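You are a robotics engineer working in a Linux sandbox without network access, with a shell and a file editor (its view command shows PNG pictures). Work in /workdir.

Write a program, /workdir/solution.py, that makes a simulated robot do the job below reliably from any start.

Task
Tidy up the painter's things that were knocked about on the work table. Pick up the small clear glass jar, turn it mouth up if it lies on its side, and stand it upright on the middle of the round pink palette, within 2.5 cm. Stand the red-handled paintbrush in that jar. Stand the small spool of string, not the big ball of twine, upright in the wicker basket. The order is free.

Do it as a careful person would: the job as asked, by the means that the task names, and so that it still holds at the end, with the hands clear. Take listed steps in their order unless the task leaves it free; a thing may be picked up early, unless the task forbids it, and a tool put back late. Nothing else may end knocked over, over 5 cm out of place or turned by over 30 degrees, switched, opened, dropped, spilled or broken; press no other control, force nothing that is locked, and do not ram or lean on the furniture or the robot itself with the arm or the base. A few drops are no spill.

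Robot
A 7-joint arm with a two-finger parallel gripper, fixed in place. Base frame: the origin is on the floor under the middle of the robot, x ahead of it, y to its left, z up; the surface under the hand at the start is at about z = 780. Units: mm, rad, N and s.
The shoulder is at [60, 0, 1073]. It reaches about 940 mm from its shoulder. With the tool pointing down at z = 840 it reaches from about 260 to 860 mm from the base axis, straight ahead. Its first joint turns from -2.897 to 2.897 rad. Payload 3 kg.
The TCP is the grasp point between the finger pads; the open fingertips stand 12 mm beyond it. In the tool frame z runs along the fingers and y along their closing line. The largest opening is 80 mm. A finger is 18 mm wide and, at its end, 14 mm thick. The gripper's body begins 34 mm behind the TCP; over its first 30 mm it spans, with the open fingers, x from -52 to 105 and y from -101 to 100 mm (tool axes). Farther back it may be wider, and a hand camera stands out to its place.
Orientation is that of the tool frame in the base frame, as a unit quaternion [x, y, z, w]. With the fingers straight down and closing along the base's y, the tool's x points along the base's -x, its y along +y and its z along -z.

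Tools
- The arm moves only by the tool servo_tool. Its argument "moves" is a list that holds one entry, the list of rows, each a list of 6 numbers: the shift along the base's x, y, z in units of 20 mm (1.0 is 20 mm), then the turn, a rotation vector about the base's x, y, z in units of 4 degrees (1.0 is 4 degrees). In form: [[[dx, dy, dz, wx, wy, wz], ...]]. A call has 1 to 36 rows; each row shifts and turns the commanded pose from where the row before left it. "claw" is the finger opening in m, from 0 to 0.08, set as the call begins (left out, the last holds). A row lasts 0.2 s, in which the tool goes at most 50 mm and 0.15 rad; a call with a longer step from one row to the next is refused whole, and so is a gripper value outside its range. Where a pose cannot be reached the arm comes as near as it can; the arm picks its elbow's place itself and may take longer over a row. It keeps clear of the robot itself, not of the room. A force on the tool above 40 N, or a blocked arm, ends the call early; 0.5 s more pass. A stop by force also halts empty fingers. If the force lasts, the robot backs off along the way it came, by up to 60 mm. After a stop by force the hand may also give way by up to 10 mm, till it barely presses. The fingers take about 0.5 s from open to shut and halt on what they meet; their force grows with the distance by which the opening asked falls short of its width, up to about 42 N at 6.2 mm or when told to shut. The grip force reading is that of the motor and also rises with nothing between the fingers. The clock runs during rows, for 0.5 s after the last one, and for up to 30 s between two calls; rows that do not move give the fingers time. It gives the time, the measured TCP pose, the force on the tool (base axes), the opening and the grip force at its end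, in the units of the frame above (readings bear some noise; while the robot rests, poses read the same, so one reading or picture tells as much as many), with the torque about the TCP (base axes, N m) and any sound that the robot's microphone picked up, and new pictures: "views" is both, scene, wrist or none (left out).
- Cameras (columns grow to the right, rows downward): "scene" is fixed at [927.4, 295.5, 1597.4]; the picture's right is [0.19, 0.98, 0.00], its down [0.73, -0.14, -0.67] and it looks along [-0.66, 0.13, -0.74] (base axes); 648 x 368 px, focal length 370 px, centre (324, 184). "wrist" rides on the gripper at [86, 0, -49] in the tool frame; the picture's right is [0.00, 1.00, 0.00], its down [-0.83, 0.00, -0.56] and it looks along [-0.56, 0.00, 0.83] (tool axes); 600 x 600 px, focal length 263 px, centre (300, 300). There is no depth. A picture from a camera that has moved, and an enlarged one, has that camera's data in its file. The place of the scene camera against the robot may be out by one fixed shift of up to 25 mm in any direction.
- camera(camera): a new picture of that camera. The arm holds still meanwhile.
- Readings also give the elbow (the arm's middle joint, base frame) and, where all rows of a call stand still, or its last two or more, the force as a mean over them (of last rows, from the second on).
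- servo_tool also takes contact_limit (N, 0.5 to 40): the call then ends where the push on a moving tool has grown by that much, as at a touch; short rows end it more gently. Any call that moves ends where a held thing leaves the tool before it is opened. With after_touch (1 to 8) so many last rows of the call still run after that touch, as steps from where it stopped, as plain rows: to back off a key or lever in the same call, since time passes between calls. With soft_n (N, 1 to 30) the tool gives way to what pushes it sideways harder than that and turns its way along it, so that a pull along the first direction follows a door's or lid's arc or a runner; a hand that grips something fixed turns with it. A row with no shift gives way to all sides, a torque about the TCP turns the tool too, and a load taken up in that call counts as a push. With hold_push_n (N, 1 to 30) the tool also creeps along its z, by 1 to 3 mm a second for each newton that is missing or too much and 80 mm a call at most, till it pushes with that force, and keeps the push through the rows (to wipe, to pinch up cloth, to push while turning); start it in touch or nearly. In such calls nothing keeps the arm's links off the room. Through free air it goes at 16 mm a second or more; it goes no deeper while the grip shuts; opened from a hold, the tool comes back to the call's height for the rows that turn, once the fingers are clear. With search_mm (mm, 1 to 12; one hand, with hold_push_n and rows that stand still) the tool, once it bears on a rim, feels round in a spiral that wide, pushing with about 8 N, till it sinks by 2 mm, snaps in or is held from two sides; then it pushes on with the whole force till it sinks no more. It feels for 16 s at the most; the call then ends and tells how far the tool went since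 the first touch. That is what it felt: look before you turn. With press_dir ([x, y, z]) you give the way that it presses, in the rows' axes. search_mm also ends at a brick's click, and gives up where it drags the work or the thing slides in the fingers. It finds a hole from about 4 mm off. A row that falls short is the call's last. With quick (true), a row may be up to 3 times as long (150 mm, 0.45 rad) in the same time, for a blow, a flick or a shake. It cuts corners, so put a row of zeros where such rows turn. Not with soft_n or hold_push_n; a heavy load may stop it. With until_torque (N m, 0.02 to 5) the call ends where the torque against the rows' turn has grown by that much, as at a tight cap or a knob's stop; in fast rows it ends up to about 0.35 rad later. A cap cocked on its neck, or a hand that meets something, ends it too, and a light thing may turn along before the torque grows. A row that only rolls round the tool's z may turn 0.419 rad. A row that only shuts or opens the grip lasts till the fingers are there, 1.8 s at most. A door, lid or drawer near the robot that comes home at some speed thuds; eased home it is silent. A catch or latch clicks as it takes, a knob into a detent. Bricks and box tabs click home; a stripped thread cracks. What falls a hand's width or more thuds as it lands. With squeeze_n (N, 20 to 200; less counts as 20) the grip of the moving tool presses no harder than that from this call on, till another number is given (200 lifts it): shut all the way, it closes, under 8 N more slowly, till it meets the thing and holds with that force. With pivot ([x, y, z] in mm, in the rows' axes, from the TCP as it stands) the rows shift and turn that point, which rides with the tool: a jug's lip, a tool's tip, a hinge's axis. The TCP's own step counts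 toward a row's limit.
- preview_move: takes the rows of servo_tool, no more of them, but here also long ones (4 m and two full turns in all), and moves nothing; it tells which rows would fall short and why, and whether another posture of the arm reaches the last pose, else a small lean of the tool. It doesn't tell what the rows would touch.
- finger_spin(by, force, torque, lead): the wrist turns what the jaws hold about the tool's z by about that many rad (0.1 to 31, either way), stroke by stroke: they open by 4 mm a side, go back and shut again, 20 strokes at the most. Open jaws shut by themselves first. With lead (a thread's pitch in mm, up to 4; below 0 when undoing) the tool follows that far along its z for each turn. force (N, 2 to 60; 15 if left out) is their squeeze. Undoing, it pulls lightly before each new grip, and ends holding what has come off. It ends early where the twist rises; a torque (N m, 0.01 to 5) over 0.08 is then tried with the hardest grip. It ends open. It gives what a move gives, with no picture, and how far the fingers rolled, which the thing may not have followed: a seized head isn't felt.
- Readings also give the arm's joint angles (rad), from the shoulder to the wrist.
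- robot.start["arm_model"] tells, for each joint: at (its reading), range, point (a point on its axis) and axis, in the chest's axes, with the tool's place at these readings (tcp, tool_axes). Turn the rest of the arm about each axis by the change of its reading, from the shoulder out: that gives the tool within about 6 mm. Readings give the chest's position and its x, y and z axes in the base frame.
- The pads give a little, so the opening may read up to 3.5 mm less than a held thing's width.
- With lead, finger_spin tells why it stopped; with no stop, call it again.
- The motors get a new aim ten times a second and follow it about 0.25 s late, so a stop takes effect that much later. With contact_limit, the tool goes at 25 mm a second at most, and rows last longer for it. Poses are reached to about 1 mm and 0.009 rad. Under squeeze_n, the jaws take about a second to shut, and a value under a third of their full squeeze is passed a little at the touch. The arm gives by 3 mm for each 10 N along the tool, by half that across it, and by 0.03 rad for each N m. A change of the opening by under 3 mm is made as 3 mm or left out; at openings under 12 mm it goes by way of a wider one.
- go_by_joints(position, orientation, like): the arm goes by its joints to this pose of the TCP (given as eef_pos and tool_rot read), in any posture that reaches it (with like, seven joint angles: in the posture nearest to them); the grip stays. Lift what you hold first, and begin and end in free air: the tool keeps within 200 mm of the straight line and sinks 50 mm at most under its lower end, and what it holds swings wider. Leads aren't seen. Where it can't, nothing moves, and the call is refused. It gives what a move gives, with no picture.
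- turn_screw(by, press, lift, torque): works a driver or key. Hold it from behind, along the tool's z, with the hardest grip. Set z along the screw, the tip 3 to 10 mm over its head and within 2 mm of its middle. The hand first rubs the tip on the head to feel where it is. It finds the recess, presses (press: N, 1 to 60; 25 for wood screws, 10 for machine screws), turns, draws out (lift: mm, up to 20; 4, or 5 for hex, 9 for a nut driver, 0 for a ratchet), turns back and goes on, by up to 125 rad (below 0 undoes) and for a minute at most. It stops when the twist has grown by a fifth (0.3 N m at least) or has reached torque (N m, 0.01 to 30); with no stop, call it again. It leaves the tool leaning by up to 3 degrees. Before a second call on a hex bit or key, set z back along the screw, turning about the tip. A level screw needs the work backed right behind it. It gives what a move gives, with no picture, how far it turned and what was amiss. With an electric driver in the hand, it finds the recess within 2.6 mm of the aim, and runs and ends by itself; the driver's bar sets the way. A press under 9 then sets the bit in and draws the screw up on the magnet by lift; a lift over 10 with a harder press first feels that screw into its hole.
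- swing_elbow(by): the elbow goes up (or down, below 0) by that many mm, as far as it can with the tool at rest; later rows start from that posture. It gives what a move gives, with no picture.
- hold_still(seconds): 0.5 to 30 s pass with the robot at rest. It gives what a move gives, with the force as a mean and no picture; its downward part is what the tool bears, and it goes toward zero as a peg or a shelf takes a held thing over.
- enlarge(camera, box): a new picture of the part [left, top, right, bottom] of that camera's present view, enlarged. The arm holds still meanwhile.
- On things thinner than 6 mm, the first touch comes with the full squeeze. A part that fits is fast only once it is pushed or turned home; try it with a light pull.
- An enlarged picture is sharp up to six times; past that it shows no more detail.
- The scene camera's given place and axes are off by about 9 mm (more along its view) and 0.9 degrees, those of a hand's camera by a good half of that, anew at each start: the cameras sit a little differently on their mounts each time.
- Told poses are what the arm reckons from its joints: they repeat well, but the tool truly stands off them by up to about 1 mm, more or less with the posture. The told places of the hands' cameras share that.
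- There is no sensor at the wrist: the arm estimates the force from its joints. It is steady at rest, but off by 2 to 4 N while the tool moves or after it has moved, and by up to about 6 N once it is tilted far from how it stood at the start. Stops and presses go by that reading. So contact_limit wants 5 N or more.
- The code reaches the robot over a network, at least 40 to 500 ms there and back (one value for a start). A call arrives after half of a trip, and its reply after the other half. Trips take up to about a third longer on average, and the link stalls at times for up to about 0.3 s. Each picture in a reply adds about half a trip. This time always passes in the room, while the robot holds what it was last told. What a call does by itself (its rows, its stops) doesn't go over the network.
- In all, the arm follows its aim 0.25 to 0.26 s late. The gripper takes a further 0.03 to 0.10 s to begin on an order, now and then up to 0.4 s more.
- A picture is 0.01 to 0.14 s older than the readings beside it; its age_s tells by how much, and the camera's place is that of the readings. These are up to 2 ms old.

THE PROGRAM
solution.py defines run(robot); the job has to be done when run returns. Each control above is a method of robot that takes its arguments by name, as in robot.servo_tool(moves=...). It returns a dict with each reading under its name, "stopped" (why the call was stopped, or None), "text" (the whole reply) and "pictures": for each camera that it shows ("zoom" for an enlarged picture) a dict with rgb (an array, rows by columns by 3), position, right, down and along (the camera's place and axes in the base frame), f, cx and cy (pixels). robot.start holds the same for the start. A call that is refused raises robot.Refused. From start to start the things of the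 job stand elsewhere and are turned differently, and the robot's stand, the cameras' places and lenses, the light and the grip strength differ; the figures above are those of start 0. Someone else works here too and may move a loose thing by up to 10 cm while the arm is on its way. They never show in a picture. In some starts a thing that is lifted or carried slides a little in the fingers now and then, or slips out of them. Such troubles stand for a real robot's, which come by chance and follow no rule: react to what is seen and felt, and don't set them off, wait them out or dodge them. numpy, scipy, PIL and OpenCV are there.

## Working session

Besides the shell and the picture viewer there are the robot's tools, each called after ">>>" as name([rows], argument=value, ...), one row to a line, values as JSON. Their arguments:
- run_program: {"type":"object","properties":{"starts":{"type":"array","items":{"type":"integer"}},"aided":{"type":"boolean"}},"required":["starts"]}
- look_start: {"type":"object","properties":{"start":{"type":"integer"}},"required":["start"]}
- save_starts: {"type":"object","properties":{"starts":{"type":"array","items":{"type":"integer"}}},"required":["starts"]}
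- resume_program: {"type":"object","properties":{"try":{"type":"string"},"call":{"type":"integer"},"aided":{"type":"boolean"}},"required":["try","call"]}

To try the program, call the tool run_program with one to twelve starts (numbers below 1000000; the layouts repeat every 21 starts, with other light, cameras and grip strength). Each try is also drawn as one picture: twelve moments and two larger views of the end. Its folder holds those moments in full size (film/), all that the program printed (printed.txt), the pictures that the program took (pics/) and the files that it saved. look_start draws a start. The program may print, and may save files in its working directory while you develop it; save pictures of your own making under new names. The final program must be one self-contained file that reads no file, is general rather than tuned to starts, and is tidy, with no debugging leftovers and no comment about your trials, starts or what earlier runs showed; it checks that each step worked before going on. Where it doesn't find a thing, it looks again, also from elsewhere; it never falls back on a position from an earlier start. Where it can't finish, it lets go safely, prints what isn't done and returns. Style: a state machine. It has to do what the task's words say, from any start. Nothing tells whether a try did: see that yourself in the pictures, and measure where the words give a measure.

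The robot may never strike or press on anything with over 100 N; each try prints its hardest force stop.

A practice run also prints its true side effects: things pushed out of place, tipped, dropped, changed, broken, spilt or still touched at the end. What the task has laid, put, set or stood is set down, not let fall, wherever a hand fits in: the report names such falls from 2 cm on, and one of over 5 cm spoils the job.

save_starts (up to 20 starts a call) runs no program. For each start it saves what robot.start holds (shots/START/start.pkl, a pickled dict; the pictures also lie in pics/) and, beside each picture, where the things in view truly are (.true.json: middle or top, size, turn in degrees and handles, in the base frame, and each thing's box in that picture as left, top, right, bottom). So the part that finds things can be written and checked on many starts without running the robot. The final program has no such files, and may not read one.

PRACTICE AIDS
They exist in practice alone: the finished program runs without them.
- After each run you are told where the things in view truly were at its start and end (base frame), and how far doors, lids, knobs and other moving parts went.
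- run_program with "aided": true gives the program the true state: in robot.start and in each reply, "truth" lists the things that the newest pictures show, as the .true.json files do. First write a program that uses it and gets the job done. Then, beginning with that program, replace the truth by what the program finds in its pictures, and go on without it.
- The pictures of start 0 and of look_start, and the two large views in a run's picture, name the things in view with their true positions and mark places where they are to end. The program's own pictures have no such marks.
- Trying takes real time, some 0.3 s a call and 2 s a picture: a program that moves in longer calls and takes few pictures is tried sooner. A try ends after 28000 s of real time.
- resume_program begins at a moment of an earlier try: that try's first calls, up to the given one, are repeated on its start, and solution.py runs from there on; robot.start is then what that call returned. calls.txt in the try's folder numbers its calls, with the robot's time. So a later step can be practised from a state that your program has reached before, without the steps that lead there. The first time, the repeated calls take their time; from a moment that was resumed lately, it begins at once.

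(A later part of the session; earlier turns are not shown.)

```bash
cd /workdir && ls && wc -l src/*.py && cat build.sh && cat dev/ed.py && cat dev/sum.sh
```

```text
__pycache__
build.sh
dev
pics
runs
shots
solution.py
src
start0
  187 src/a_head.py
  525 src/b_eyes.py
  441 src/c_plan.py
  626 src/d_job.py
   84 src/z_dev.py
 1863 total
#!/bin/bash
cd /workdir
if [ "$1" = final ]; then cat src/a_head.py src/b_eyes.py src/c_plan.py src/d_job.py > solution.py
else cat src/a_head.py src/b_eyes.py src/c_plan.py src/d_job.py src/z_dev.py > solution.py; fi
python3 -m py_compile solution.py && wc -l solution.py
A,B,C,D,Z=(f'/workdir/src/{n}.py' for n in ('a_head','b_eyes','c_plan','d_job','z_dev'))
def sub(path,old,new):
    s=open(path).read()
    assert s.count(old)==1,(path,old,s.count(old))
    open(path,'w').write(s.replace(old,new))
def between(path,a,b,new):
    s=open(path).read(); i=s.index(a); j=s.index(b,i) if b else len(s)
    open(path,'w').write(s[:i]+new+s[j:])
#!/bin/bash
# only the unusual lines of runs
python3 - "$@" <<'PY'
import sys,re,glob
for a in sys.argv[1:]:
  for d in sorted(glob.glob(f'/workdir/runs/{a}*'),key=lambda d:int(d.split('start')[-1])):
    print('=====',d.split('/')[-1]); out=[]; st=''; tops=[]
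    for l in open(d+'/dev.txt').read().split('\n'):
        l=re.sub(r' +',' ',l).replace('[ ','[').replace(' ]',']')
        if re.match(r'[A-Z_]+ #',l): w=l.split(); st=w[0][:4]+w[1]; continue
        if m:=re.match(r' carry top (\d+)',l): tops.append(m[1]); continue
        m=re.match(r' (search|refit) (\w+) ([-\d.]+).*err \[([^\]]*)\]',l)
        if m:
            e=max(abs(float(x)) for x in m[4].split())
            if float(m[3])>(0.5 if m[2]=='jar' else .6) and e<(7 if m[2] in('basket','palette') else 5): continue
        m=re.match(r' hold sc ([\d.]+) d=(\d+).*err \[([^\]]*)\]',l)
        if m and int(m[2])<6 and max(abs(float(x)) for x in m[3].split())<5: continue
        if re.match(r' #',l):
            if 'stopped' not in l or 'changed by as much' in l: continue
            l=re.sub(r' (t=\S+|ff=\S+|q=\[.*?\])','',l)
        if ' plan cost' in l:
            if not st.startswith('PREP'): continue
            l=re.sub(r' hold=.*','',l)
        if l and not re.match(' !! glide',l) and not (out and out[-1].endswith(l[:170]) and '!!' in l): out.append(st+l[:170])
    print('\n'.join(out),'| tops',*tops)
PY
```

```bash
cd /workdir && cat src/a_head.py src/c_plan.py
```

```text
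"""Tidy the painter's things: spool into the basket, jar onto the palette, brush into the jar.

The hand camera is calibrated on the grain of the table. Things are found by fitting their
outlines to its pictures, and whatever else stands about is carved out of the same pictures.
A state machine moves one thing at a time, and looks before each grasp and each release.

Units are mm and rad. A pose is (x, y, z, heading, lean): the closing line of the fingers stays
level, the camera's side of the hand points along the heading, and the hand leans toward it.
"""
import contextlib
import copy
import itertools
from collections import Counter, namedtuple
from enum import Enum, auto
from functools import cached_property

import cv2
import numpy as np
from scipy import ndimage
from scipy.optimize import least_squares
from scipy.spatial.transform import Rotation

TABLE = 780.0
UP = np.array([0.0, 0.0, 1.0])
CAMERA = np.array([86.0, 0.0, -49.0])
FULL_OPENING = 80.0

# Every thing is a body of revolution about a rod that runs from its foot to its top.
# rims: (station, radius, rounding) of both ends; flank: (station, radius) of both ends.
Shape = namedtuple("Shape", "name colour length radius floor rims flank")
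Rod = namedtuple("Rod", "foot axis")

JAR = Shape("jar", "glass", 85, 32, 4, ((2, 28, 2), (81, 30.5, 3.5)), ((4, 30), (72, 30)))
SPOOL = Shape("spool", "tan", 76, 23, 0, ((5, 18, 5), (70, 17, 6)), ((6, 23), (68, 23)))
BRUSH = Shape("brush", "red", 200, 6.6, 0, ((0, 6.6, 0), (149, 6.6, 0)), ((3, 6.6), (146, 6.6)))
PALETTE = Shape("palette", "pink", 12, 50, 12, ((0, 49, 0), (12, 50, 0)), ((0, 49), (12, 50)))
BASKET = Shape("basket", "dark", 101, 132, 6, ((4, 98, 4), (92, 121, 9)), ((6, 102), (88, 126)))
LIP = JAR._replace(rims=((80, 31, 3), (81, 31, 3)), flank=((80, 34), (81, 34)))
STEM = BRUSH._replace(rims=((85, 6.6, 0), (149, 6.6, 0)), flank=((85, 6.6), (146, 6.6)))
SHAPES = (PALETTE, BASKET, BRUSH, JAR, SPOOL)
LOOSE = (SPOOL, JAR, BRUSH)
HOME_OF = {SPOOL: BASKET, JAR: PALETTE, BRUSH: JAR}
JAR_SLOPE, FAINTER_ON_PINK, HIDDEN_BY_WICKER = 0.02, 1.4, 1.4
FERRULE, BRISTLES, HEAD_RADIUS, HOLE_RADIUS = (151, 168), (175, 196), 14.5, 7.0


# ---------------------------------------------------------------------------------- geometry

def unit(v):
    return v / np.maximum(np.linalg.norm(v, axis=-1, keepdims=True), 1e-9)


def level(azimuth):
    return np.array([np.cos(azimuth), np.sin(azimuth), 0.0])


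def bearing(v):
    return np.arctan2(v[..., 1], v[..., 0])


def level_distance(a, b):
    return np.linalg.norm((a - b)[..., :2], axis=-1)


def wrap(angle):
    return (angle + np.pi) % (2 * np.pi) - np.pi


def ramp(value, zero, one):
    return np.clip((value - zero) / (one - zero), 0, 1)


def tool_axes(pose):
    """The tool's axes as columns, for one pose or an array of them."""
    ch, sh, cl, sl = (f(pose[..., k]) for k in (3, 4) for f in (np.cos, np.sin))
    return np.stack([np.stack([cl * ch, cl * sh, -sl], -1), np.stack([sh, -ch, 0 * sh], -1),
                     np.stack([-sl * ch, -sl * sh, -cl], -1)], -1)


def to_world(pose, points):
    return pose[..., None, :3] + points @ np.swapaxes(tool_axes(pose), -1, -2)


def shifted(pose, by):
    return pose + np.append(by, (0.0, 0.0))


def backed(pose, distance):
    """The pose drawn back along the fingers."""
    out = pose.copy()
    out[..., :3] -= distance * tool_axes(pose)[..., 2]
    return out


def station(rod, distance):
    return rod.foot + np.multiply.outer(distance, rod.axis)


def middle(shape, rod):
    return station(rod, shape.length / 2)


def is_upright(rod):
    return rod.axis[2] > 0.95


def rod_in_tool(pose, rod):
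    axes = tool_axes(pose)
    return Rod((rod.foot - pose[:3]) @ axes, rod.axis @ axes)


def rod_in_world(pose, hold):
    axes = tool_axes(pose)
    return Rod(pose[:3] + axes @ hold.foot, axes @ hold.axis)


def box_points(*spans, step=14.0):
    """Points on the faces of a box that is given by its three spans."""
    ticks = [np.linspace(a, b, int(np.ceil(abs(b - a) / step)) + 1) for a, b in spans]
    points = np.array(list(itertools.product(*ticks)))
    return points[np.any([np.isin(points[:, k], spans[k]) for k in range(3)], axis=0)]


def finger_parts(opening):
    """Corners of the convex parts of both fingers, in tool axes."""
    tip = box_points((-9, 9), (0, 14), (-9, 12), step=30)
    shank = np.vstack([box_points((-9, 9), (4, 14), (-10, -9), step=30),
                       box_points((-11, 11), (10, 28), (-34, -24), step=30)])
    return [(part + (0, opening / 2, 0)) * (1, side, 1)
            for part in (tip, shank) for side in (1, -1)]


def hand_points():
    """Points on the palm, its two attachments and the last link of the arm, in tool axes."""
    around = np.linspace(0, 2 * np.pi, 12, endpoint=False)
    link = [(45 * np.cos(a), 45 * np.sin(a), z) for a in around for z in (-105, -135, -165)]
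    return np.vstack([box_points((-20, 20), (-100, 100), (-34, -34), step=20),
                      box_points((-28, 28), (-101, 101), (-90, -90), step=50),
                      box_points((-52, -30), (-17, 17), (-78, -38), step=22),
                      box_points((78, 105), (-14, 14), (-70, -38), step=30),
                      box_points((-25, 25), (-95, -60), (-140, -105), step=50), link])


def ring_points(shape, rod, stations, count):
    across = unit(np.cross(rod.axis, (0.3, 0.9, 0.1)))
    angles = np.linspace(0, 2 * np.pi, count, endpoint=False)
    ring = np.c_[np.cos(angles), np.sin(angles)] @ [across, np.cross(rod.axis, across)]
    return (station(rod, stations)[:, None] + shape.radius * ring).reshape(-1, 3)


def rim_points(shape, rod):
    return ring_points(shape, rod, [shape.length], 24)


def surface_points(shape, rod):
    return ring_points(shape, rod, np.linspace(0, shape.length, shape.length // 20 + 2), 10)


def displacement(shape, one, other):
    """How far apart two places of a thing are, at the end where they differ most."""
    ends = [0, shape.length]
    return np.linalg.norm(station(one, ends) - station(other, ends), axis=1).max()


def distance_to(shape, rod, points):
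    """How far points lie outside a thing. Only the basket counts as hollow."""
    along = (points - rod.foot) @ rod.axis
    out = np.sqrt(np.maximum(np.sum((points - rod.foot) ** 2, -1) - along ** 2, 0))
    if shape is BASKET:
        (s0, r0, _), (s1, r1, thickness) = shape.rims
        share = ramp((along - s0) * (s1 - s0) + (out - r0) * (r1 - r0), 0,
                     (s1 - s0) ** 2 + (r1 - r0) ** 2)
        return np.hypot(along - s0 - share * (s1 - s0), out - r0 - share * (r1 - r0)) - thickness
    beyond, out = np.abs(along - shape.length / 2) - shape.length / 2, out - shape.radius
    return (np.hypot(np.maximum(beyond, 0), np.maximum(out, 0))
            + np.minimum(np.maximum(beyond, out), 0))


def leeway_in_basket(basket, points):
    """How far points lie inside the basket's wall, or else above its rim."""
    height = points[..., 2] - basket.foot[2]
    return np.maximum(np.interp(height, (6, 80), (92, 111)) - level_distance(points, basket.foot),
                      height - BASKET.length)


HAND = hand_points()


# ---------------------------------------------------------------------------------- planning

class Room:
    """What stands on the table: the job's things, and whatever else no picture sees past."""

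    STEP, REACH, HEIGHT, LOW = 8.0, 760.0, 260.0, 110.0

    def __init__(self, views, centre, things, earlier=None):
        """Low things may have been moved since the earlier map; tall ones stay where they are."""
        self.things = things
        grid = floor_grid(centre, self.REACH, self.STEP)
        top = table_top(views, grid)
        tops = patterned_tops(views, floor_grid(centre, self.REACH, 4.0))
        floors = [self.free_down_to(view, tops) for view in views]

        def hidden(points):
            return np.all([view.sample(floor, view.project(points), 0) < TABLE + self.HEIGHT
                           - points[..., 2] for view, floor in zip(views, floors)], axis=0)

        feet = ndimage.binary_opening(top & hidden(grid + self.STEP * UP), np.ones((2, 2)))
        from_feet = ndimage.distance_transform_edt(~feet) * self.STEP
        heights = np.arange(self.STEP, self.HEIGHT, self.STEP)
        solid = np.zeros(top.shape + heights.shape, bool)
        for k, height in enumerate(heights):
            cells = from_feet <= 0.4 * min(height, 150)
            solid[cells, k] = hidden(grid[cells] + height * UP)
        self.solid = ndimage.binary_propagation(solid & (heights == self.STEP), mask=solid)
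        if earlier:
            self.solid &= earlier.solid | (heights < self.LOW)
        self.origin = grid[0, 0] + self.STEP * UP
        self.clutter = (ndimage.distance_transform_edt(~self.solid) - 0.5) * self.STEP
        self.inland = ndimage.distance_transform_edt(top)[..., None] * self.STEP

    def free_down_to(self, view, tops):
        """For each pixel, how far down from the top of the map its ray is known to be free."""
        depth = np.zeros(view.clear.shape, np.float32)
        pixels = view.project(tops)
        shown = view.sees(pixels)
        columns, rows = pixels[shown].astype(int).T
        np.maximum.at(depth, (rows, columns), TABLE + self.HEIGHT - 6 - tops[shown, 2])
        depth = cv2.morphologyEx(depth, cv2.MORPH_CLOSE, disc(6))
        covers = [view.cover_of(shape, rod, 5) for shape, rod in self.things.items()]
        depth[np.any(covers + [view.maps["flat"] > 0], axis=0)] = self.HEIGHT
        return depth * view.clear

    def with_thing(self, shape, rod):
        room = copy.copy(self)
        room.things = {**self.things, shape: rod}
        return room

    def lookup(self, field, points):
        cells = np.moveaxis((points - self.origin) / self.STEP, -1, 0)
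        return ndimage.map_coordinates(field, cells, order=1, mode="nearest")

    def gap(self, points, ignore=(), table=True):
        """The least distance from each set of points to anything in the room."""
        height = points[..., 2] - TABLE
        gaps = [self.lookup(self.clutter, points) + np.maximum(height - self.HEIGHT, 0)]
        gaps += [distance_to(shape, rod, points) for shape, rod in self.things.items()
                 if shape not in ignore]
        return np.min(gaps + [height] * table, axis=(0, -1))


class Arm:
    """A model of the arm that follows tool paths, to rank them before any is tried."""

    LENGTH, STRAIGHT_ELBOW, BULK_RADIUS = 400.0, 0.5, 62.0
    MAST = np.array([-160.0, 175.0, 0.0])

    def __init__(self, start):
        model = start["arm_model"]
        self.at, self.axes = np.array(model["at"]), np.array(model["axis"])
        self.points = np.array(model["point"]) + start["chest position"]
        self.low, self.high = np.array(model["range"]).T
        self.low[3] = max(self.low[3], self.STRAIGHT_ELBOW)
        self.tcp = np.array(model["tcp"]) + start["chest position"]
        self.tool = Rotation.from_matrix(np.array(model["tool_axes"]).T).as_matrix()
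        self.shoulder = self.points[1]

    def chain(self, joints):
        turn, shift = np.tile(np.eye(3), (len(joints), 1, 1)), np.zeros((len(joints), 3))
        axes, points = [], []
        for axis, point, angle in zip(self.axes, self.points, (joints - self.at).T):
            axes.append(turn @ axis)
            points.append(turn @ point + shift)
            turn = turn @ Rotation.from_rotvec(np.outer(angle, unit(axis))).as_matrix()
            shift = points[-1] - turn @ point
        return np.stack(axes, 1), np.stack(points, 1), turn @ self.tcp + shift, turn @ self.tool

    def follow(self, joints, paths):
        """Joint angles, the arm's bulk and the tool's miss (mm) at each pose of each path."""
        joints = np.tile(joints, (len(paths), 1))
        record = []
        for poses in np.swapaxes(paths, 0, 1):
            wanted = tool_axes(poses)
            for attempt in range(4):
                axes, points, tcp, tool = self.chain(joints)
                error = np.c_[(poses[:, :3] - tcp) / self.LENGTH,
                              np.cross(tool, wanted, axis=1).sum(2) / 2]
                if attempt == 3:
                    break
                jacobian = np.concatenate(
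                    [np.cross(axes, tcp[:, None] - points) / self.LENGTH, axes], 2)
                transposed = np.swapaxes(jacobian, 1, 2)
                pull = 0.15 * (ramp(joints - self.low, 0.5, 0) - ramp(self.high - joints, 0.5, 0))
                rest = error[..., None] - transposed @ pull[..., None]
                step = jacobian @ np.linalg.solve(transposed @ jacobian + 2e-4 * np.eye(6), rest)
                joints = np.clip(joints + np.clip(pull + step[..., 0], -0.3, 0.3),
                                 self.low, self.high)
            record.append((joints, self.bulk(axes, points),
                           self.LENGTH * np.linalg.norm(error, axis=1)))
        return [np.stack(column, 1) for column in zip(*record)]

    @staticmethod
    def bulk(axes, points):
        """The middles of balls that hold the elbow, the forearm and the housings of the wrist."""
        elbow, wrist, flange = points[:, 3], points[:, 4], points[:, 6]
        return np.stack([elbow, (2 * wrist + elbow) / 3 + 50 * axes[:, 5], wrist,
                         wrist + 70 * axes[:, 5], flange, flange - 135 * axes[:, 6]], 1)

    def strain(self, joints, paths, room, judged_from=0):
        """A cost for nearness to the joints' ends and to the room; infinite if out of reach."""
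        angles, bulk, miss = (part[:, judged_from:] for part in self.follow(joints, paths))
        slack = np.minimum(angles - self.low, self.high - angles).min(1)
        gap = room.gap(bulk).min(1) - self.BULK_RADIUS
        cost = (np.sum(6 * ramp(slack, 0.45, 0) ** 2, 1) + 4 * ramp(gap, 40, 0) ** 2
                + 6 * ramp(level_distance(bulk[:, :, 0], self.MAST).min(1), 160, 90) ** 2)
        return np.where((miss.max(1) < 4) & (slack.min(1) > 0.03) & (gap > 0), cost, np.inf)

    def arc(self, start, goal, count, bend=0.0):
        """Poses from start to goal round the shoulder, bent toward it. Takes arrays too."""
        def polar(pose):
            rel = pose[..., :3] - self.shoulder
            return np.concatenate([np.stack([level_distance(rel, 0), bearing(rel)], -1),
                                   pose[..., 2:]], -1)[..., None, :]

        share = np.linspace(0, 1, count)[:, None]
        path = polar(start) * (1 - share) + polar(goal) * share
        path[..., :1] -= bend * np.sin(np.pi * share)
        path[..., :2] = self.shoulder[:2] + path[..., :1] * np.stack(
            [np.cos(path[..., 1]), np.sin(path[..., 1])], -1)
        return path

    def rest_pose(self, pose):
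        """An easy pose high over the table, on the same side of the robot as the given one."""
        azimuth = bearing(pose[:3] - self.shoulder)
        return np.array([*(self.shoulder + 450 * level(azimuth))[:2], TABLE + 360,
                         azimuth + np.pi, -0.1])
< truncated lines 337-377 >
...load)] if load else [])
        rises, ways = np.arange(0, 330, 15.0), []
        long_carry = load and level_distance(start[:2], goal[:2]) > 250
        for bend in (0, 90, 180, 270) if long_carry else (0,):
            path = self.arm.arc(start, goal, 17, bend)
            gaps = self.room.gap(to_world(path, np.vstack(points))[:, None]
                                 + rises[:, None, None] * UP, ignore=[load.shape] if load else [])
            heights = path[:, 2] + np.max((gaps < margin) * (rises + 15), axis=1)
            for a, b in itertools.combinations(range(len(path)), 2):
                heights[a:b + 1] = np.maximum(heights[a:b + 1],
                                              np.linspace(heights[a], heights[b], b - a + 1))
            path[:, 2] = heights
            risks = (ramp(self.room.lookup(self.room.inland, path[:, :3]), 100, 0)
                     + ramp(level_distance(path[:, :3], self.arm.shoulder), 420, 320))
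            ways.append((heights.mean() + 200 * risks.mean() + bend / 10, path))
        return np.vstack([start, min(ways, key=lambda way: way[0])[1], goal])

    def lifted_clear(self, pose, load=None, margin=30.0):
        return self.route(pose, pose, load, margin)[1]

    def way_out(self, pose, retreat):
        """The way of the empty hand: back along the fingers, then up to rest."""
        return self.route(backed(pose, retreat), self.arm.rest_pose(pose))

    def grasps(self, shape, rod, home):
        """Sets of poses that hold a thing alike, each with a cost for how poor that hold is."""
        if abs(rod.axis[2]) > 0.8 and shape is not BRUSH:
            end = station(rod, shape.length) if rod.axis[2] > 0 else rod.foot
            leans, depths = {SPOOL: ((0, -10, -17, -23, -30, -42, 42), (5, 9, 15, 20, 25)),
                             JAR: ((0, -15, 15, -45, 40), (24,))}[shape]
            for lean, depth in itertools.product(np.radians(leans), depths):
                poses = self.poses_on(shape, end, UP, np.pi / 2 - abs(lean), depth, lean,
                                      self.arm.headings(end))
                yield poses, (3 if shape is JAR else 1) * abs(lean) + 6 * ramp(depth, 25, 0)
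            return
        slants, depths = {
            SPOOL: ((0, 30, 45, 55), (28,)), JAR: ((0, 22, 30, 37, 45, 52), (42,)),
            BRUSH: ((0, 8, 15, 22, 30), (74, 90, 102) if home else (74, 115, 155))}[shape]
        bite = 4.0 if shape is JAR else 0.0
        end = station(rod, shape.length)
        for side, slant, depth in itertools.product((1, -1), np.radians(slants), depths):
            lean = side * (slant - np.arcsin(rod.axis[2]))
            poses = self.poses_on(shape, end, rod.axis, slant, depth, lean,
                                  self.arm.headings(end, only=bearing(side * rod.axis)), bite)
            blinded = shape is BRUSH and side > 0
            yield poses, abs(depth - depths[0]) / 16 + 6 * blinded

    def grasps_in_basket(self, rod, pose, joints):
        """The best poses that take a spool lying in the basket, if need be askew or by its top."""
        rows = []
        for along, side, skew in itertools.product(range(10, 70, 14), (1, -1),
                                                   np.linspace(-0.6, 0.6, 7)):
            point = station(rod, along)
            slack = FULL_OPENING / 2 - 3 - (SPOOL.radius + 9 * abs(np.sin(skew))) / np.cos(skew)
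            for heading in self.arm.headings(point, only=bearing(side * rod.axis) + skew):
                across = level(heading + np.pi / 2)
                aside = np.clip((self.room.things[BASKET].foot - point) @ across, -slack, slack)
                rows += [(*(point + aside * across), heading, lean, bite,
                          bite / 3 + 5 * abs(skew) + abs(along - SPOOL.length / 2) / 16)
                         for lean in np.linspace(-0.75, 0.75, 11) for bite in (6, 12, 17)]
        poses, bites, flaws = np.hsplit(np.array(rows), [5, 6])
        poses = backed(poses, bites)
        cost = flaws[:, 0] + self.crowding(SPOOL, poses, True) + palm_tightness(SPOOL, rod, poses)
        poses, cost = self.with_strain(poses, cost, pose, joints, 30, STAND_OFF)
        return [(poses[k, None], cost[k]) for k in np.argsort(cost)[:8]]

    @staticmethod
    def poses_on(shape, end, out, slant, depth, lean, headings, bite=0.0):
        """Poses that take a thing at most this far from an end, without the palm meeting it.

        The bite is how far short of the thing's axis the fingers stop.
        """
        if shape is not BRUSH and slant > 0:
            depth = min(depth, (31 + bite - shape.radius * np.cos(slant)) / np.sin(slant))
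        point = end - depth * out
        lowest = TABLE + 1.5 + 12 * np.cos(lean) + 9 * abs(np.sin(lean))
        poses = np.array([(*point, heading, lean) for heading in headings])
        return backed(poses, max(bite, (lowest - point[2]) / np.cos(lean)))

    def settings(self, load, home, laid):
        """Poses that stand or lay a held thing down, at its home or on the table, with costs."""
        shape, hold = load
        lean, anchor = np.arctan2(-hold.axis[0], -hold.axis[2]), hold.foot
        if home:
            base = self.room.things[HOME_OF[shape]]
            inward = -level(bearing(base.foot - self.arm.shoulder))
            spots = [(station(base, HOME_OF[shape].floor) + short * inward, short / 30)
                     for short in ((0, 14, 26, 36, 46) if shape is SPOOL else (0,))]
        else:
            spots = self.free_spots(shape)
        if laid:
            lean, anchor = lean - np.copysign(np.pi / 2, lean), middle(shape, hold)
            spots = [(spot + shape.flank[0][1] * UP, cost) for spot, cost in spots]
        rows = [(*spot, heading, np.clip(lean, -1.6, 1.6), cost) for spot, cost in spots
                if abs(lean) < 1.8 for heading in self.arm.headings(spot)]
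        poses, cost = np.hsplit(np.array(rows).reshape(-1, 6), [5])
        poses[:, :3] -= tool_axes(poses) @ anchor
        under = (HOME_OF[shape], PALETTE) if home else ()
        cost = cost[:, 0] + self.crowding(shape, poses) + tightness(self.room.gap(
            to_world(poses, surface_points(*load)), [shape, *under], table=False), 0)
        if laid:
            beyond = to_world(poses, station(hold, shape.length + np.array([40.0, 100.0])))
            outward = unit(poses[:, :2] - self.arm.shoulder[:2])
            cost += 4 * np.abs(np.sum((tool_axes(poses) @ hold.axis)[:, :2] * outward, 1))
            cost += 12 + 5 * ramp(self.room.gap(beyond + 40 * UP, [shape], table=False), 100, 0)
        return poses, cost

    def free_spots(self, shape, count=6):
        """Open places on the table near a thing, with costs."""
        now = middle(shape, self.room.things[shape])
        spots = floor_grid(now, 480, 40).reshape(-1, 3)
        space = np.minimum(self.room.gap(spots[:, None] + 15 * UP, [shape], table=False),
                           self.room.lookup(self.room.inland, spots))
        cost = (level_distance(spots, now) / 200 + 6 * ramp(space, 140, 50)
                + np.abs(level_distance(spots, self.arm.shoulder) - 500) / 50)
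        return [(spots[k], cost[k]) for k in np.argsort(cost + 100 * (space < 60))[:count]
                if space[k] >= 60]

    def crowding(self, shape, poses, in_basket=False):
        """A cost for how near the open hand comes to the room at and just before poses."""
        near = np.stack([backed(poses, distance) for distance in (0, 25, 55)], 1)
        hand, fingers = (to_world(near, np.vstack(part))
                         for part in (HAND, finger_parts(OPENING[shape])))
        ignore = [shape, BASKET] if in_basket else [shape]
        gaps = [self.room.gap(hand, ignore), self.room.gap(fingers, ignore, table=False)]
        if in_basket:
            gaps += [leeway_in_basket(self.room.things[BASKET], points).min(-1) + WICKER_GIVE
                     for points in (hand, fingers)]
        return tightness(np.min(gaps, axis=(0, 2)), 1.0)

    def with_strain(self, poses, cost, pose, joints, rise=0.0, retreat=0.0):
        """Add what it costs the arm to be over, at and behind the poses; drop what it can't do."""
        poses, cost = poses[np.isfinite(cost)], cost[np.isfinite(cost)]
        if len(poses):
            over = shifted(poses, rise * UP)
            paths = np.hstack([self.arm.arc(pose, over, 16), self.arm.arc(over, poses, 3),
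                               self.arm.arc(poses, backed(poses, retreat), 3)])
            cost = cost + self.arm.strain(joints, paths, self.room, 15)
        return poses[np.isfinite(cost)], cost[np.isfinite(cost)]

    def easy_settings(self, load, home, pose, joints):
        """The settings that the arm can reach. Away from home a thing may also be laid down."""
        can_stand = load.shape is not BRUSH and not is_in_basket(load.shape, self.room.things)
        options = [self.settings(load, home, laid)
                   for laid in ((False,) if home else (False, True) if can_stand else (True,))]
        return self.with_strain(*map(np.concatenate, zip(*options)), pose, joints,
                                self.hover_height(load.shape, home), RETREAT[load.shape])

    def plans(self, shape, home, pose, joints):
        """Ways to move a thing, about the best first, each with the whole path of the hand."""
        rod, plans = self.room.things[shape], []
        in_basket = is_in_basket(shape, self.room.things)
        for grasps, flaw in (self.grasps_in_basket(rod, pose, joints)
                             if in_basket and shape is SPOOL and abs(rod.axis[2]) < 0.8
                             else self.grasps(shape, rod, home)):
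            load = Load(shape, rod_in_tool(grasps[0], rod))
            cost = flaw + self.crowding(shape, grasps, in_basket)
            if shape is BRUSH:
                cost += palm_tightness(shape, rod, grasps)
            grasps, grasp_cost = self.with_strain(grasps, cost, pose, joints, 30, STAND_OFF)
            if not len(grasps):
                continue
            settings, set_cost = self.easy_settings(load, home, pose, joints)
            cost = (grasp_cost[:, None] + set_cost + 0.1 * np.abs(grasps[:, None, 3] - pose[3])
                    + 0.5 * np.abs(grasps[:, None, 3] - settings[:, 3]))
            for g, s in zip(*np.unravel_index(np.argsort(cost, axis=None)[:8], cost.shape)):
                plans.append(Plan(cost[g, s], grasps[g], load, settings[s], home))
        plans.sort(key=lambda plan: plan.cost)
        for first in range(0, min(len(plans), 96), 24):
            batch = plans[first:first + 24]
            yield from self.ranked(batch, [
                np.vstack([self.route(pose, backed(plan.grasp, STAND_OFF)), plan.grasp,
                           self.delivery(plan.grasp, plan)]) for plan in batch], joints)

    def replans(self, plan, pose, joints):
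        """Ways to set down what is held, best first, each with the rest of the path."""
        settings, cost = self.easy_settings(plan.load, plan.home, pose, joints)
        cost += 1.5 * np.abs(settings[:, 3] - plan.setting[3])
        plans = [plan._replace(cost=cost[k], setting=settings[k]) for k in np.argsort(cost)[:12]]
        return self.ranked(plans, [self.delivery(pose, other) for other in plans], joints)

    def pushes(self, shape, goal, pose, joints):
        """Ways to slide the palette or the basket to a goal with the open fingertips."""
        now = self.room.things[shape].foot
        way = unit(goal - now)
        ahead = -9 - np.sqrt(shape.radius ** 2 - (OPENING[shape] / 2) ** 2)
        if shape is BASKET and way @ (self.arm.shoulder - now) > 0:
            ahead = INSIDE_OF_RIM
        height, leans = {PALETTE: (14.5, (0,)), BASKET: (86, (0, 0.3, -0.3))}[shape]
        headings = np.concatenate([self.arm.headings(now, bearing(s * way)) for s in (1, -1)])
        plans, paths = [], []
        for heading, lean in itertools.product(headings, leans):
            stroke = np.array([(*(point + ahead * way + height * UP), heading, lean)
                               for point in (now - 14 * way, now, (now + goal) / 2, goal)])
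            cost = self.crowding(shape, stroke).max() + 5 * abs(lean)
            plans.append(Plan(cost, stroke[0], None, stroke[-1], True))
            paths.append(np.vstack([self.route(pose, backed(stroke[0], STAND_OFF)), stroke,
                                    self.way_out(stroke[-1], STAND_OFF)]))
        return self.ranked(plans, paths, joints)

    def pulls(self, pose, joints):
        """Ways to draw the basket nearer, as far as there is room for it."""
        now = self.room.things[BASKET].foot
        for distance in (130, 100, 70, 45):
            goal = now - distance * level(bearing(now - self.arm.shoulder))
            wall = ring_points(BASKET, Rod(goal, UP), [30, 60, 90], 60)
            if self.room.gap(wall, [BASKET, SPOOL], table=False) > 12:
                yield from self.pushes(BASKET, goal, pose, joints)

    def delivery(self, start, plan):
        shape, hold = plan.load
        after = Planner(self.arm, self.room.with_thing(shape, rod_in_world(plan.setting, hold)))
        return np.vstack([self.route(start, self.hover(plan), plan.load, 20), plan.setting,
                          after.way_out(plan.setting, RETREAT[shape])])

    @staticmethod
    def hover_height(shape, home):
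        return (30 if shape is BRUSH else 20) + (HOME_OF[shape].length if home else 0)

    def hover(self, plan):
        """The pose from which the thing goes straight down to its place."""
        return shifted(plan.setting, self.hover_height(plan.load.shape, plan.home) * UP)

    def ranked(self, plans, paths, joints):
        if not plans:
            return []
        dense = np.array([resampled(path, 110) for path in paths])
        cost = [plan.cost for plan in plans] + self.arm.strain(joints, dense, self.room)
        return [(plans[k], paths[k]) for k in np.argsort(cost) if np.isfinite(cost[k])]


def path_marks(path):
    """The distance along a path at each of its poses; a radian counts as 300 mm."""
    steps = np.diff(path, axis=0)
    return np.append(0, np.cumsum(np.maximum(np.linalg.norm(steps[:, :3], axis=1),
                                             300 * np.linalg.norm(steps[:, 3:], axis=1)) + 1e-6))


def resampled(path, count, eased=False):
    """So many poses along a path, without its first; eased, they crowd toward its ends."""
    marks, share = path_marks(path), np.arange(1, count + 1) / count
    if eased:
        share = share - 0.3 * np.sin(2 * np.pi * share) / (2 * np.pi)
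    return np.stack([np.interp(share * marks[-1], marks, column) for column in path.T], 1)


def thinned(path, count):
    """At most so many poses of a path, its corners among them."""
    while len(path) > count:
        bend = np.linalg.norm(np.diff(path, 2, axis=0) * (1, 1, 1, 300, 300), axis=1)
        path = np.delete(path, 1 + np.argmin(bend), axis=0)
    return path
```

```bash
cd /workdir && sed -n 146,195p src/c_plan.py
```

```text
        """An easy pose high over the table, on the same side of the robot as the given one."""
        azimuth = bearing(pose[:3] - self.shoulder)
        return np.array([*(self.shoulder + 450 * level(azimuth))[:2], TABLE + 360,
                         azimuth + np.pi, -0.1])

    def rest_joints(self, pose):
        return [bearing(pose[:3] - self.shoulder), self.at[1], 0, self.at[3], 0, self.at[5], 0]

    def headings(self, point, only=None):
        """The headings that the last joint may allow at a point; else those equal to only."""
        inward = bearing(point - self.shoulder) + np.pi
        turns = (np.arange(-self.high[6], -self.low[6], 0.26) if only is None
                 else wrap(only - inward) + 2 * np.pi * np.arange(-1, 2))
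        return inward + turns[(turns > -self.high[6] - 0.6) & (turns < -self.low[6] + 0.6)]


Load = namedtuple("Load", "shape hold")
Plan = namedtuple("Plan", "cost grasp load setting home")

OPENING = {JAR: FULL_OPENING, SPOOL: FULL_OPENING, BRUSH: 40.0, PALETTE: 50.0, BASKET: 50.0}
STAND_OFF, WICKER_GIVE, INSIDE_OF_RIM = 85.0, 4.0, 96.0
RETREAT = {JAR: STAND_OFF, SPOOL: STAND_OFF, BRUSH: 110.0}


def tightness(gap, least=3.0):
    return np.where(gap > least, 5 * ramp(gap, 25, 0) ** 2, np.inf)


def palm_tightness(shape, rod, poses):
    """A cost for how near the palm comes to the thing that the fingers take."""
    return tightness(distance_to(shape, rod, to_world(poses, HAND)).min(1) + 6 * (shape is BRUSH))


class Planner:
    """Chooses how to grasp a thing, how to set it down, and the way between."""

    def __init__(self, arm, room):
        self.arm, self.room = arm, room

    def route(self, start, goal, load=None, margin=30.0):
        """The lowest way from start to goal that clears the room by the margin.

        A load is carried round what is in its way, if it stays lower so, and over the table.
        """
        points = [HAND, *finger_parts(FULL_OPENING)] + ([surface_points(*load)] if load else [])
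        rises, ways = np.arange(0, 330, 15.0), []
        long_carry = load and level_distance(start[:2], goal[:2]) > 250
        for bend in (0, 90, 180, 270) if long_carry else (0,):
            path = self.arm.arc(start, goal, 17, bend)
            gaps = self.room.gap(to_world(path, np.vstack(points))[:, None]
```

```bash
cd /workdir && sed -n 1,330p src/d_job.py
```

```text
# ------------------------------------------------------------------------------------ motion

class Interrupted(Exception):
    """A move did not go as it was meant to."""


class FellShort(Interrupted):
    """The arm could not take the pose that it was sent to."""


class Hand:
    """Moves the tool, works the fingers and takes the pictures."""

    MAX_ROWS, REST = 36, [0.0] * 6
    TWIST = np.array([1, 0, 1, 0, 0, 0, -1])

    def __init__(self, robot, shoulder):
        self.robot, self.reply = robot, robot.start
        self.heading = (bearing(np.array(self.reply["eef_pos"]) - shoulder) + np.pi
                        - self.joints[6])
        self.mount = Mount()
        self.view = View(self.reply, self.mount.error, (230, 190, 95))
        self.mount.learn(self.view)

    @property
    def joints(self):
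        return np.array(self.reply["joint angles"])

    @property
    def opening(self):
        return self.reply["width"]

    @property
    def pose(self):
        x, y, z = Rotation.from_quat(self.reply["tool_rot"]).as_matrix().T
        heading = self.heading + wrap(np.arctan2(y[0], -y[1]) - self.heading)
        return np.array([*self.reply["eef_pos"], heading, np.arctan2(-x[2], -z[2])])

    def rows(self, poses):
        places = np.vstack([self.reply["eef_pos"], poses[:, :3]])
        turns = Rotation.concatenate([Rotation.from_quat([self.reply["tool_rot"]]),
                                      Rotation.from_matrix(tool_axes(poses))])
        return np.c_[np.diff(places, axis=0) / 20,
                     (turns[1:] * turns[:-1].inv()).as_rotvec(degrees=True) / 4].tolist()

    def call(self, control, **arguments):
        """Run a control that moves the arm. Tells why it was stopped, if it was."""
        heading, twist = self.pose[3], self.joints @ self.TWIST
        try:
            self.reply = control(**arguments)
        except self.robot.Refused as refusal:
            raise Interrupted(str(refusal)) from refusal
        self.heading = heading + self.joints @ self.TWIST - twist
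        return self.reply["stopped"]

    def servo(self, rows, **options):
        return self.call(self.robot.servo_tool, moves=[rows], **options)

    def raise_elbow(self):
        self.call(self.robot.swing_elbow, by=150)

    def go_by_joints(self, pose, like):
        orientation = Rotation.from_matrix(tool_axes(pose)).as_quat()
        if stopped := self.call(self.robot.go_by_joints, position=pose[:3].tolist(),
                                orientation=orientation.tolist(), like=np.array(like).tolist()):
            raise Interrupted(stopped)
        self.heading = pose[3]

    def can_follow(self, path):
        try:
            preview = self.robot.preview_move(moves=[self.rows(thinned(path, self.MAX_ROWS))])
        except self.robot.Refused:
            return False
        return not str(preview.get("would fall short", "")).startswith("row")

    def level_fingers(self):
        """Take out the roll that a move which fell short may have left."""
        roll = np.array(self.rows(self.pose[None])[0])
        if count := int(np.linalg.norm(roll)):
            self.servo([(roll / count).tolist()] * count)

    def glide(self, path, stride=32.0, **options):
        """Go along a path, by at most about this many mm in a row."""
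        self.level_fingers()
        path = np.vstack([self.pose, path])
        poses = resampled(path, int(path_marks(path)[-1] / stride) + 2, eased=True)
        for part in np.array_split(poses, (len(poses) - 1) // self.MAX_ROWS + 1):
            if stopped := self.servo(self.rows(part), **options):
                raise Interrupted(stopped)
            if path_marks(np.array([self.pose, part[-1]]))[-1] > 14:
                raise FellShort("the arm fell short")

    def feel_to(self, pose, stride, limit=7.0):
        """Creep to a pose, but stop at a touch. Tells how many mm were left."""
        path = np.vstack([self.pose, pose])
        count = min(int(path_marks(path)[-1] / stride) + 1, self.MAX_ROWS)
        self.servo(self.rows(resampled(path, count)), contact_limit=limit)
        return np.linalg.norm(self.pose[:3] - pose[:3])

    def set_fingers(self, opening, rows=3):
        self.servo([self.REST] * rows, claw=opening / 1000)

    def look(self):
        self.reply = {**self.reply, **self.robot.camera(camera="wrist")}
        self.view = View(self.reply, self.mount.error, self.view.table)
        return self.view


# ----------------------------------------------------------------------------------- the job

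class State(Enum):
    SURVEY = auto()
    CHOOSE = auto()
    INSPECT = auto()
    PREPARE = auto()
    APPROACH = auto()
    GRASP = auto()
    CARRY = auto()
    ALIGN = auto()
    SET_DOWN = auto()
    PUT_BACK = auto()
    LET_GO = auto()
    RELEASE = auto()
    CLEAR_WAY = auto()
    PUSH = auto()
    RECOVER = auto()
    UNWIND = auto()
    FINISH = auto()
    END = auto()


AFTER_TROUBLE = {State.RECOVER: State.UNWIND, State.UNWIND: State.LET_GO,
                 State.PUT_BACK: State.LET_GO, State.LET_GO: State.FINISH}
NEAR_STOPS = ((-0.6, 430, 480, -0.2), (-0.1, 520, 480, 0), (0.1, 320, 480, -0.33),
              (0.6, 430, 480, -0.2))
FAR_STOPS = tuple((turn, 620, 420, -0.05) for turn in (-0.5, 0.05, 0.45, 0.8))
SIDE_STOPS = ((-1.1, 460, 480, -0.15), (-0.35, 590, 480, 0.05), (0.35, 590, 480, 0.05),
              (1.1, 460, 480, -0.15))
GOOD_SCORE = {PALETTE: 0.3, BASKET: 0.5, BRUSH: 0.35, JAR: 0.4, SPOOL: 0.5}
WORDS = {SPOOL: "the spool does not stand in the basket",
         JAR: "the jar does not stand on the middle of the palette",
         BRUSH: "the brush does not stand in the jar"}


class Job:
    MAX_TRIES, MAX_CARRIES, MAX_TROUBLES = 12, 5, 30

    def __init__(self, robot):
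        self.arm = Arm(robot.start)
        self.hand = Hand(robot, self.arm.shoulder)
        self.centre = self.work_centre(robot.start)
        self.things, self.proper_places, self.views, self.tries = {}, {}, [], Counter()
        self.planner = self.shape = self.plan = self.load = self.grip = None
        self.fallen = set()
        self.carries = self.troubles = 0

    def run(self):
        state = State.SURVEY
        while state is not State.END:
            try:
                state = getattr(self, state.name.lower())()
            except (Interrupted, LookupError, ValueError, cv2.error) as trouble:
                print(f"{state.name.lower()} was interrupted: {trouble}")
                self.troubles += 1
                state = AFTER_TROUBLE.get(state, State.RECOVER)

    def work_centre(self, start):
        """Where to begin looking: toward the pink in the scene picture, or under the hand."""
        picture, point = start["pictures"]["scene"], np.array(start["eef_pos"])
        table = table_colour(picture["rgb"])
        if table is not None:
            count, _, stats, middles = cv2.connectedComponentsWithStats(
                (colour_maps(picture["rgb"], table)["pink"] > 230).astype(np.uint8))
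            if count > 1:
                column, row = middles[1 + np.argmax(stats[1:, cv2.CC_STAT_AREA])]
                ray = (picture["f"] * picture["along"] + (column - picture["cx"]) * picture["right"]
                       + (row - picture["cy"]) * picture["down"])
                pink = picture["position"] + ray * (TABLE - picture["position"][2]) / ray[2]
                if level_distance(pink, self.arm.shoulder) < 900:
                    point = pink
        return self.arm.shoulder + 500 * level(bearing(point - self.arm.shoulder))

    def travel(self, goal, **options):
        start = self.hand.pose
        if self.load:
            self.hand.glide(self.planner.route(start, goal, self.load, 20), 24, **options)
        elif self.planner:
            self.hand.glide(self.planner.route(start, goal), **options)
        else:
            self.hand.glide(self.arm.arc(start, goal, 9), **options)

    def look_from(self, eye, lean, outside=False):
        """Take a picture, with the camera on the robot's side of the hand or on the outside."""
        heading = bearing(eye - self.arm.shoulder) + np.pi * (1 + outside)
        pose = np.array([*eye, heading, lean])
        pose[:3] -= tool_axes(pose) @ CAMERA
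        with contextlib.suppress(FellShort):
            self.travel(self.planner.lifted_clear(pose) if self.planner else pose,
                        claw=FULL_OPENING / 1000)
        view = self.hand.look()
        self.hand.mount.learn(view)
        view.remount(self.hand.mount.error)
        self.views.append(view)
        return view

    def eye_over(self, azimuth, distance, height):
        return np.append((self.arm.shoulder + distance * level(azimuth))[:2], TABLE + height)

    def sweep(self, stops):
        """Look from high up, at stops given as (turn from the centre, distance, height, lean)."""
        ahead = bearing(self.centre - self.arm.shoulder)
        if bearing(self.hand.pose[:3] - self.arm.shoulder) > ahead:
            stops = stops[::-1]
        for turn, distance, height, lean in stops:
            self.look_from(self.eye_over(ahead + turn, distance, height), lean)
            self.straighten_arm()

    def straighten_arm(self):
        """Undo the twist that the upper arm gathers on its ways. The hand has to be high up."""
        if abs(self.hand.joints[2]) > 1.0:
            with contextlib.suppress(Interrupted):
                self.hand.go_by_joints(self.hand.pose, self.arm.rest_joints(self.hand.pose))

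    def look_closely(self, shape):
        """Two near views of a thing, one from either side; other sides at each new try."""
        rod, retry = self.things[shape], self.tries[self.shape] - 1
        point, height = middle(shape, rod), 340 if shape is BASKET else 250
        outward = level(bearing(point - self.arm.shoulder))
        along_it = shape in (JAR, SPOOL) and abs(rod.axis[2]) < 0.7
        aside = bearing(rod.axis) if along_it else bearing(outward) + np.pi / 2
        aside = (70 + 25 * min(retry, 2)) * level(aside + 1.1 * retry)
        if shape in LOOSE and is_in_basket(shape, self.things):
            point, height, aside = middle(BASKET, self.things[BASKET]), 300, 0.6 * aside
        elif shape is SPOOL and along_it:
            aside = 180 * level(bearing(rod.axis))
        far = level_distance(point, self.arm.shoulder) > 680
        views = []
        for side in sorted((-1, 1), key=lambda s: s * aside @ (point - self.hand.pose[:3])):
            rel = point + side * aside - self.arm.shoulder
            distance = np.clip(level_distance(rel, 0) - 20, 290, 850 if far else 620)
            eye = self.eye_over(bearing(rel), distance, height)
            slope = np.arctan2((point - eye) @ outward, height)
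            lean = -0.45 if far else np.clip(slope - 0.33, -0.35, 0.2)
            views.append(self.look_from(eye, lean, far))
        return views

    def find_all(self):
        grid = floor_grid(self.centre, Room.REACH, 4.0)
        on_table = ndimage.binary_dilation(table_top(self.views, grid), iterations=3)
        before, self.things = self.things, {}
        for shape in (PALETTE, BASKET, SPOOL, JAR, BRUSH):
            allowed = level_distance(grid, self.arm.shoulder) < (1050 if shape is BASKET else 830)
            if shape is SPOOL and BASKET in self.things:
                allowed |= level_distance(grid, self.things[BASKET].foot) < 80
            found = search(shape, self.views, grid, on_table & allowed, self.things)
            if shape in before:
                again = refit(shape, before[shape], self.views, self.things)
                far = found.rod and level_distance(found.rod.foot, again.rod.foot) > 200
                if again.score > max(found.score - (0.25 if far else 0.03), GOOD_SCORE[shape]):
                    found = again
            if found.score > GOOD_SCORE[shape]:
                self.things[shape] = found.rod

    def find_again(self, shape, views, tolerance=0.0):
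        """Update a thing from near views. Tells how far it has moved, or None if it is gone."""
        rod, single = self.things[shape], len(views) == 1
        found = refit(shape, rod, views, self.things)
        if not single or found.score < 0.6:
            grid = floor_grid(middle(shape, rod), 150 + shape.length / 2 + shape.radius, 4.0)
            other = search(shape, views, grid, level_distance(grid, middle(shape, rod)) < 160,
                           self.things)
            if other.score > (max(found.score + 0.1, 0.55) if single else found.score + 0.01):
                found = other
        if found.score < GOOD_SCORE[shape]:
            return None
        moved = displacement(shape, found.rod, rod)
        if moved > tolerance:
            self.things[shape] = found.rod
        return moved

    def is_home(self, shape):
        if shape not in self.things or HOME_OF[shape] not in self.things:
            return False
        rod, base = self.things[shape], self.things[HOME_OF[shape]]
        off = level_distance(rod.foot, base.foot)
        if shape is BRUSH:
            at_rim = station(rod, (JAR.length - JAR.floor) / max(rod.axis[2], 0.1))
            return is_upright(base) and max(off, level_distance(at_rim, base.foot)) < JAR.radius + 4
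        return is_upright(rod) and off < (80 if shape is SPOOL else 19)

    def is_done(self, shape):
        """A thing that fell into its place is still set down by hand, if the hand fits in."""
        return self.is_home(shape) and (shape is BRUSH or shape not in self.fallen)

    def is_due(self, shape):
        """Whether a thing can be moved now. The brush has to be out while the jar is moved."""
        if shape not in self.things or HOME_OF[shape] not in self.things:
            return False
        if shape is BRUSH:
            return self.is_done(JAR) != self.is_done(BRUSH)
        return not self.is_done(shape) and not (shape is JAR and self.is_home(BRUSH))

    def is_to_be_fished(self):
        return self.is_due(SPOOL) and is_in_basket(SPOOL, self.things)

    def out_of_place(self):
        """The palette if a falling thing has knocked it away, the basket if it was drawn near."""
        return [shape for shape, place in self.proper_places.items() if shape in self.things
                and level_distance(self.things[shape].foot, place.foot) > 30]

    def in_the_way(self, *places):
        """The other loose things that lie close to any of these places."""
        return [shape for shape in LOOSE if shape in self.things and shape is not self.shape
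                and distance_to(shape, self.things[shape], np.array(places)).min() < 70]

    def map_room(self):
        earlier = self.planner and self.planner.room
        self.planner = Planner(self.arm, Room(self.views, self.centre, self.things, earlier))

    def survey(self):
        self.views = []
        self.sweep(NEAR_STOPS)
        if not self.planner:
            self.sweep(FAR_STOPS)
        self.find_all()
        if len(self.things) < len(SHAPES):
            self.sweep(SIDE_STOPS)
            self.find_all()
        self.map_room()
```

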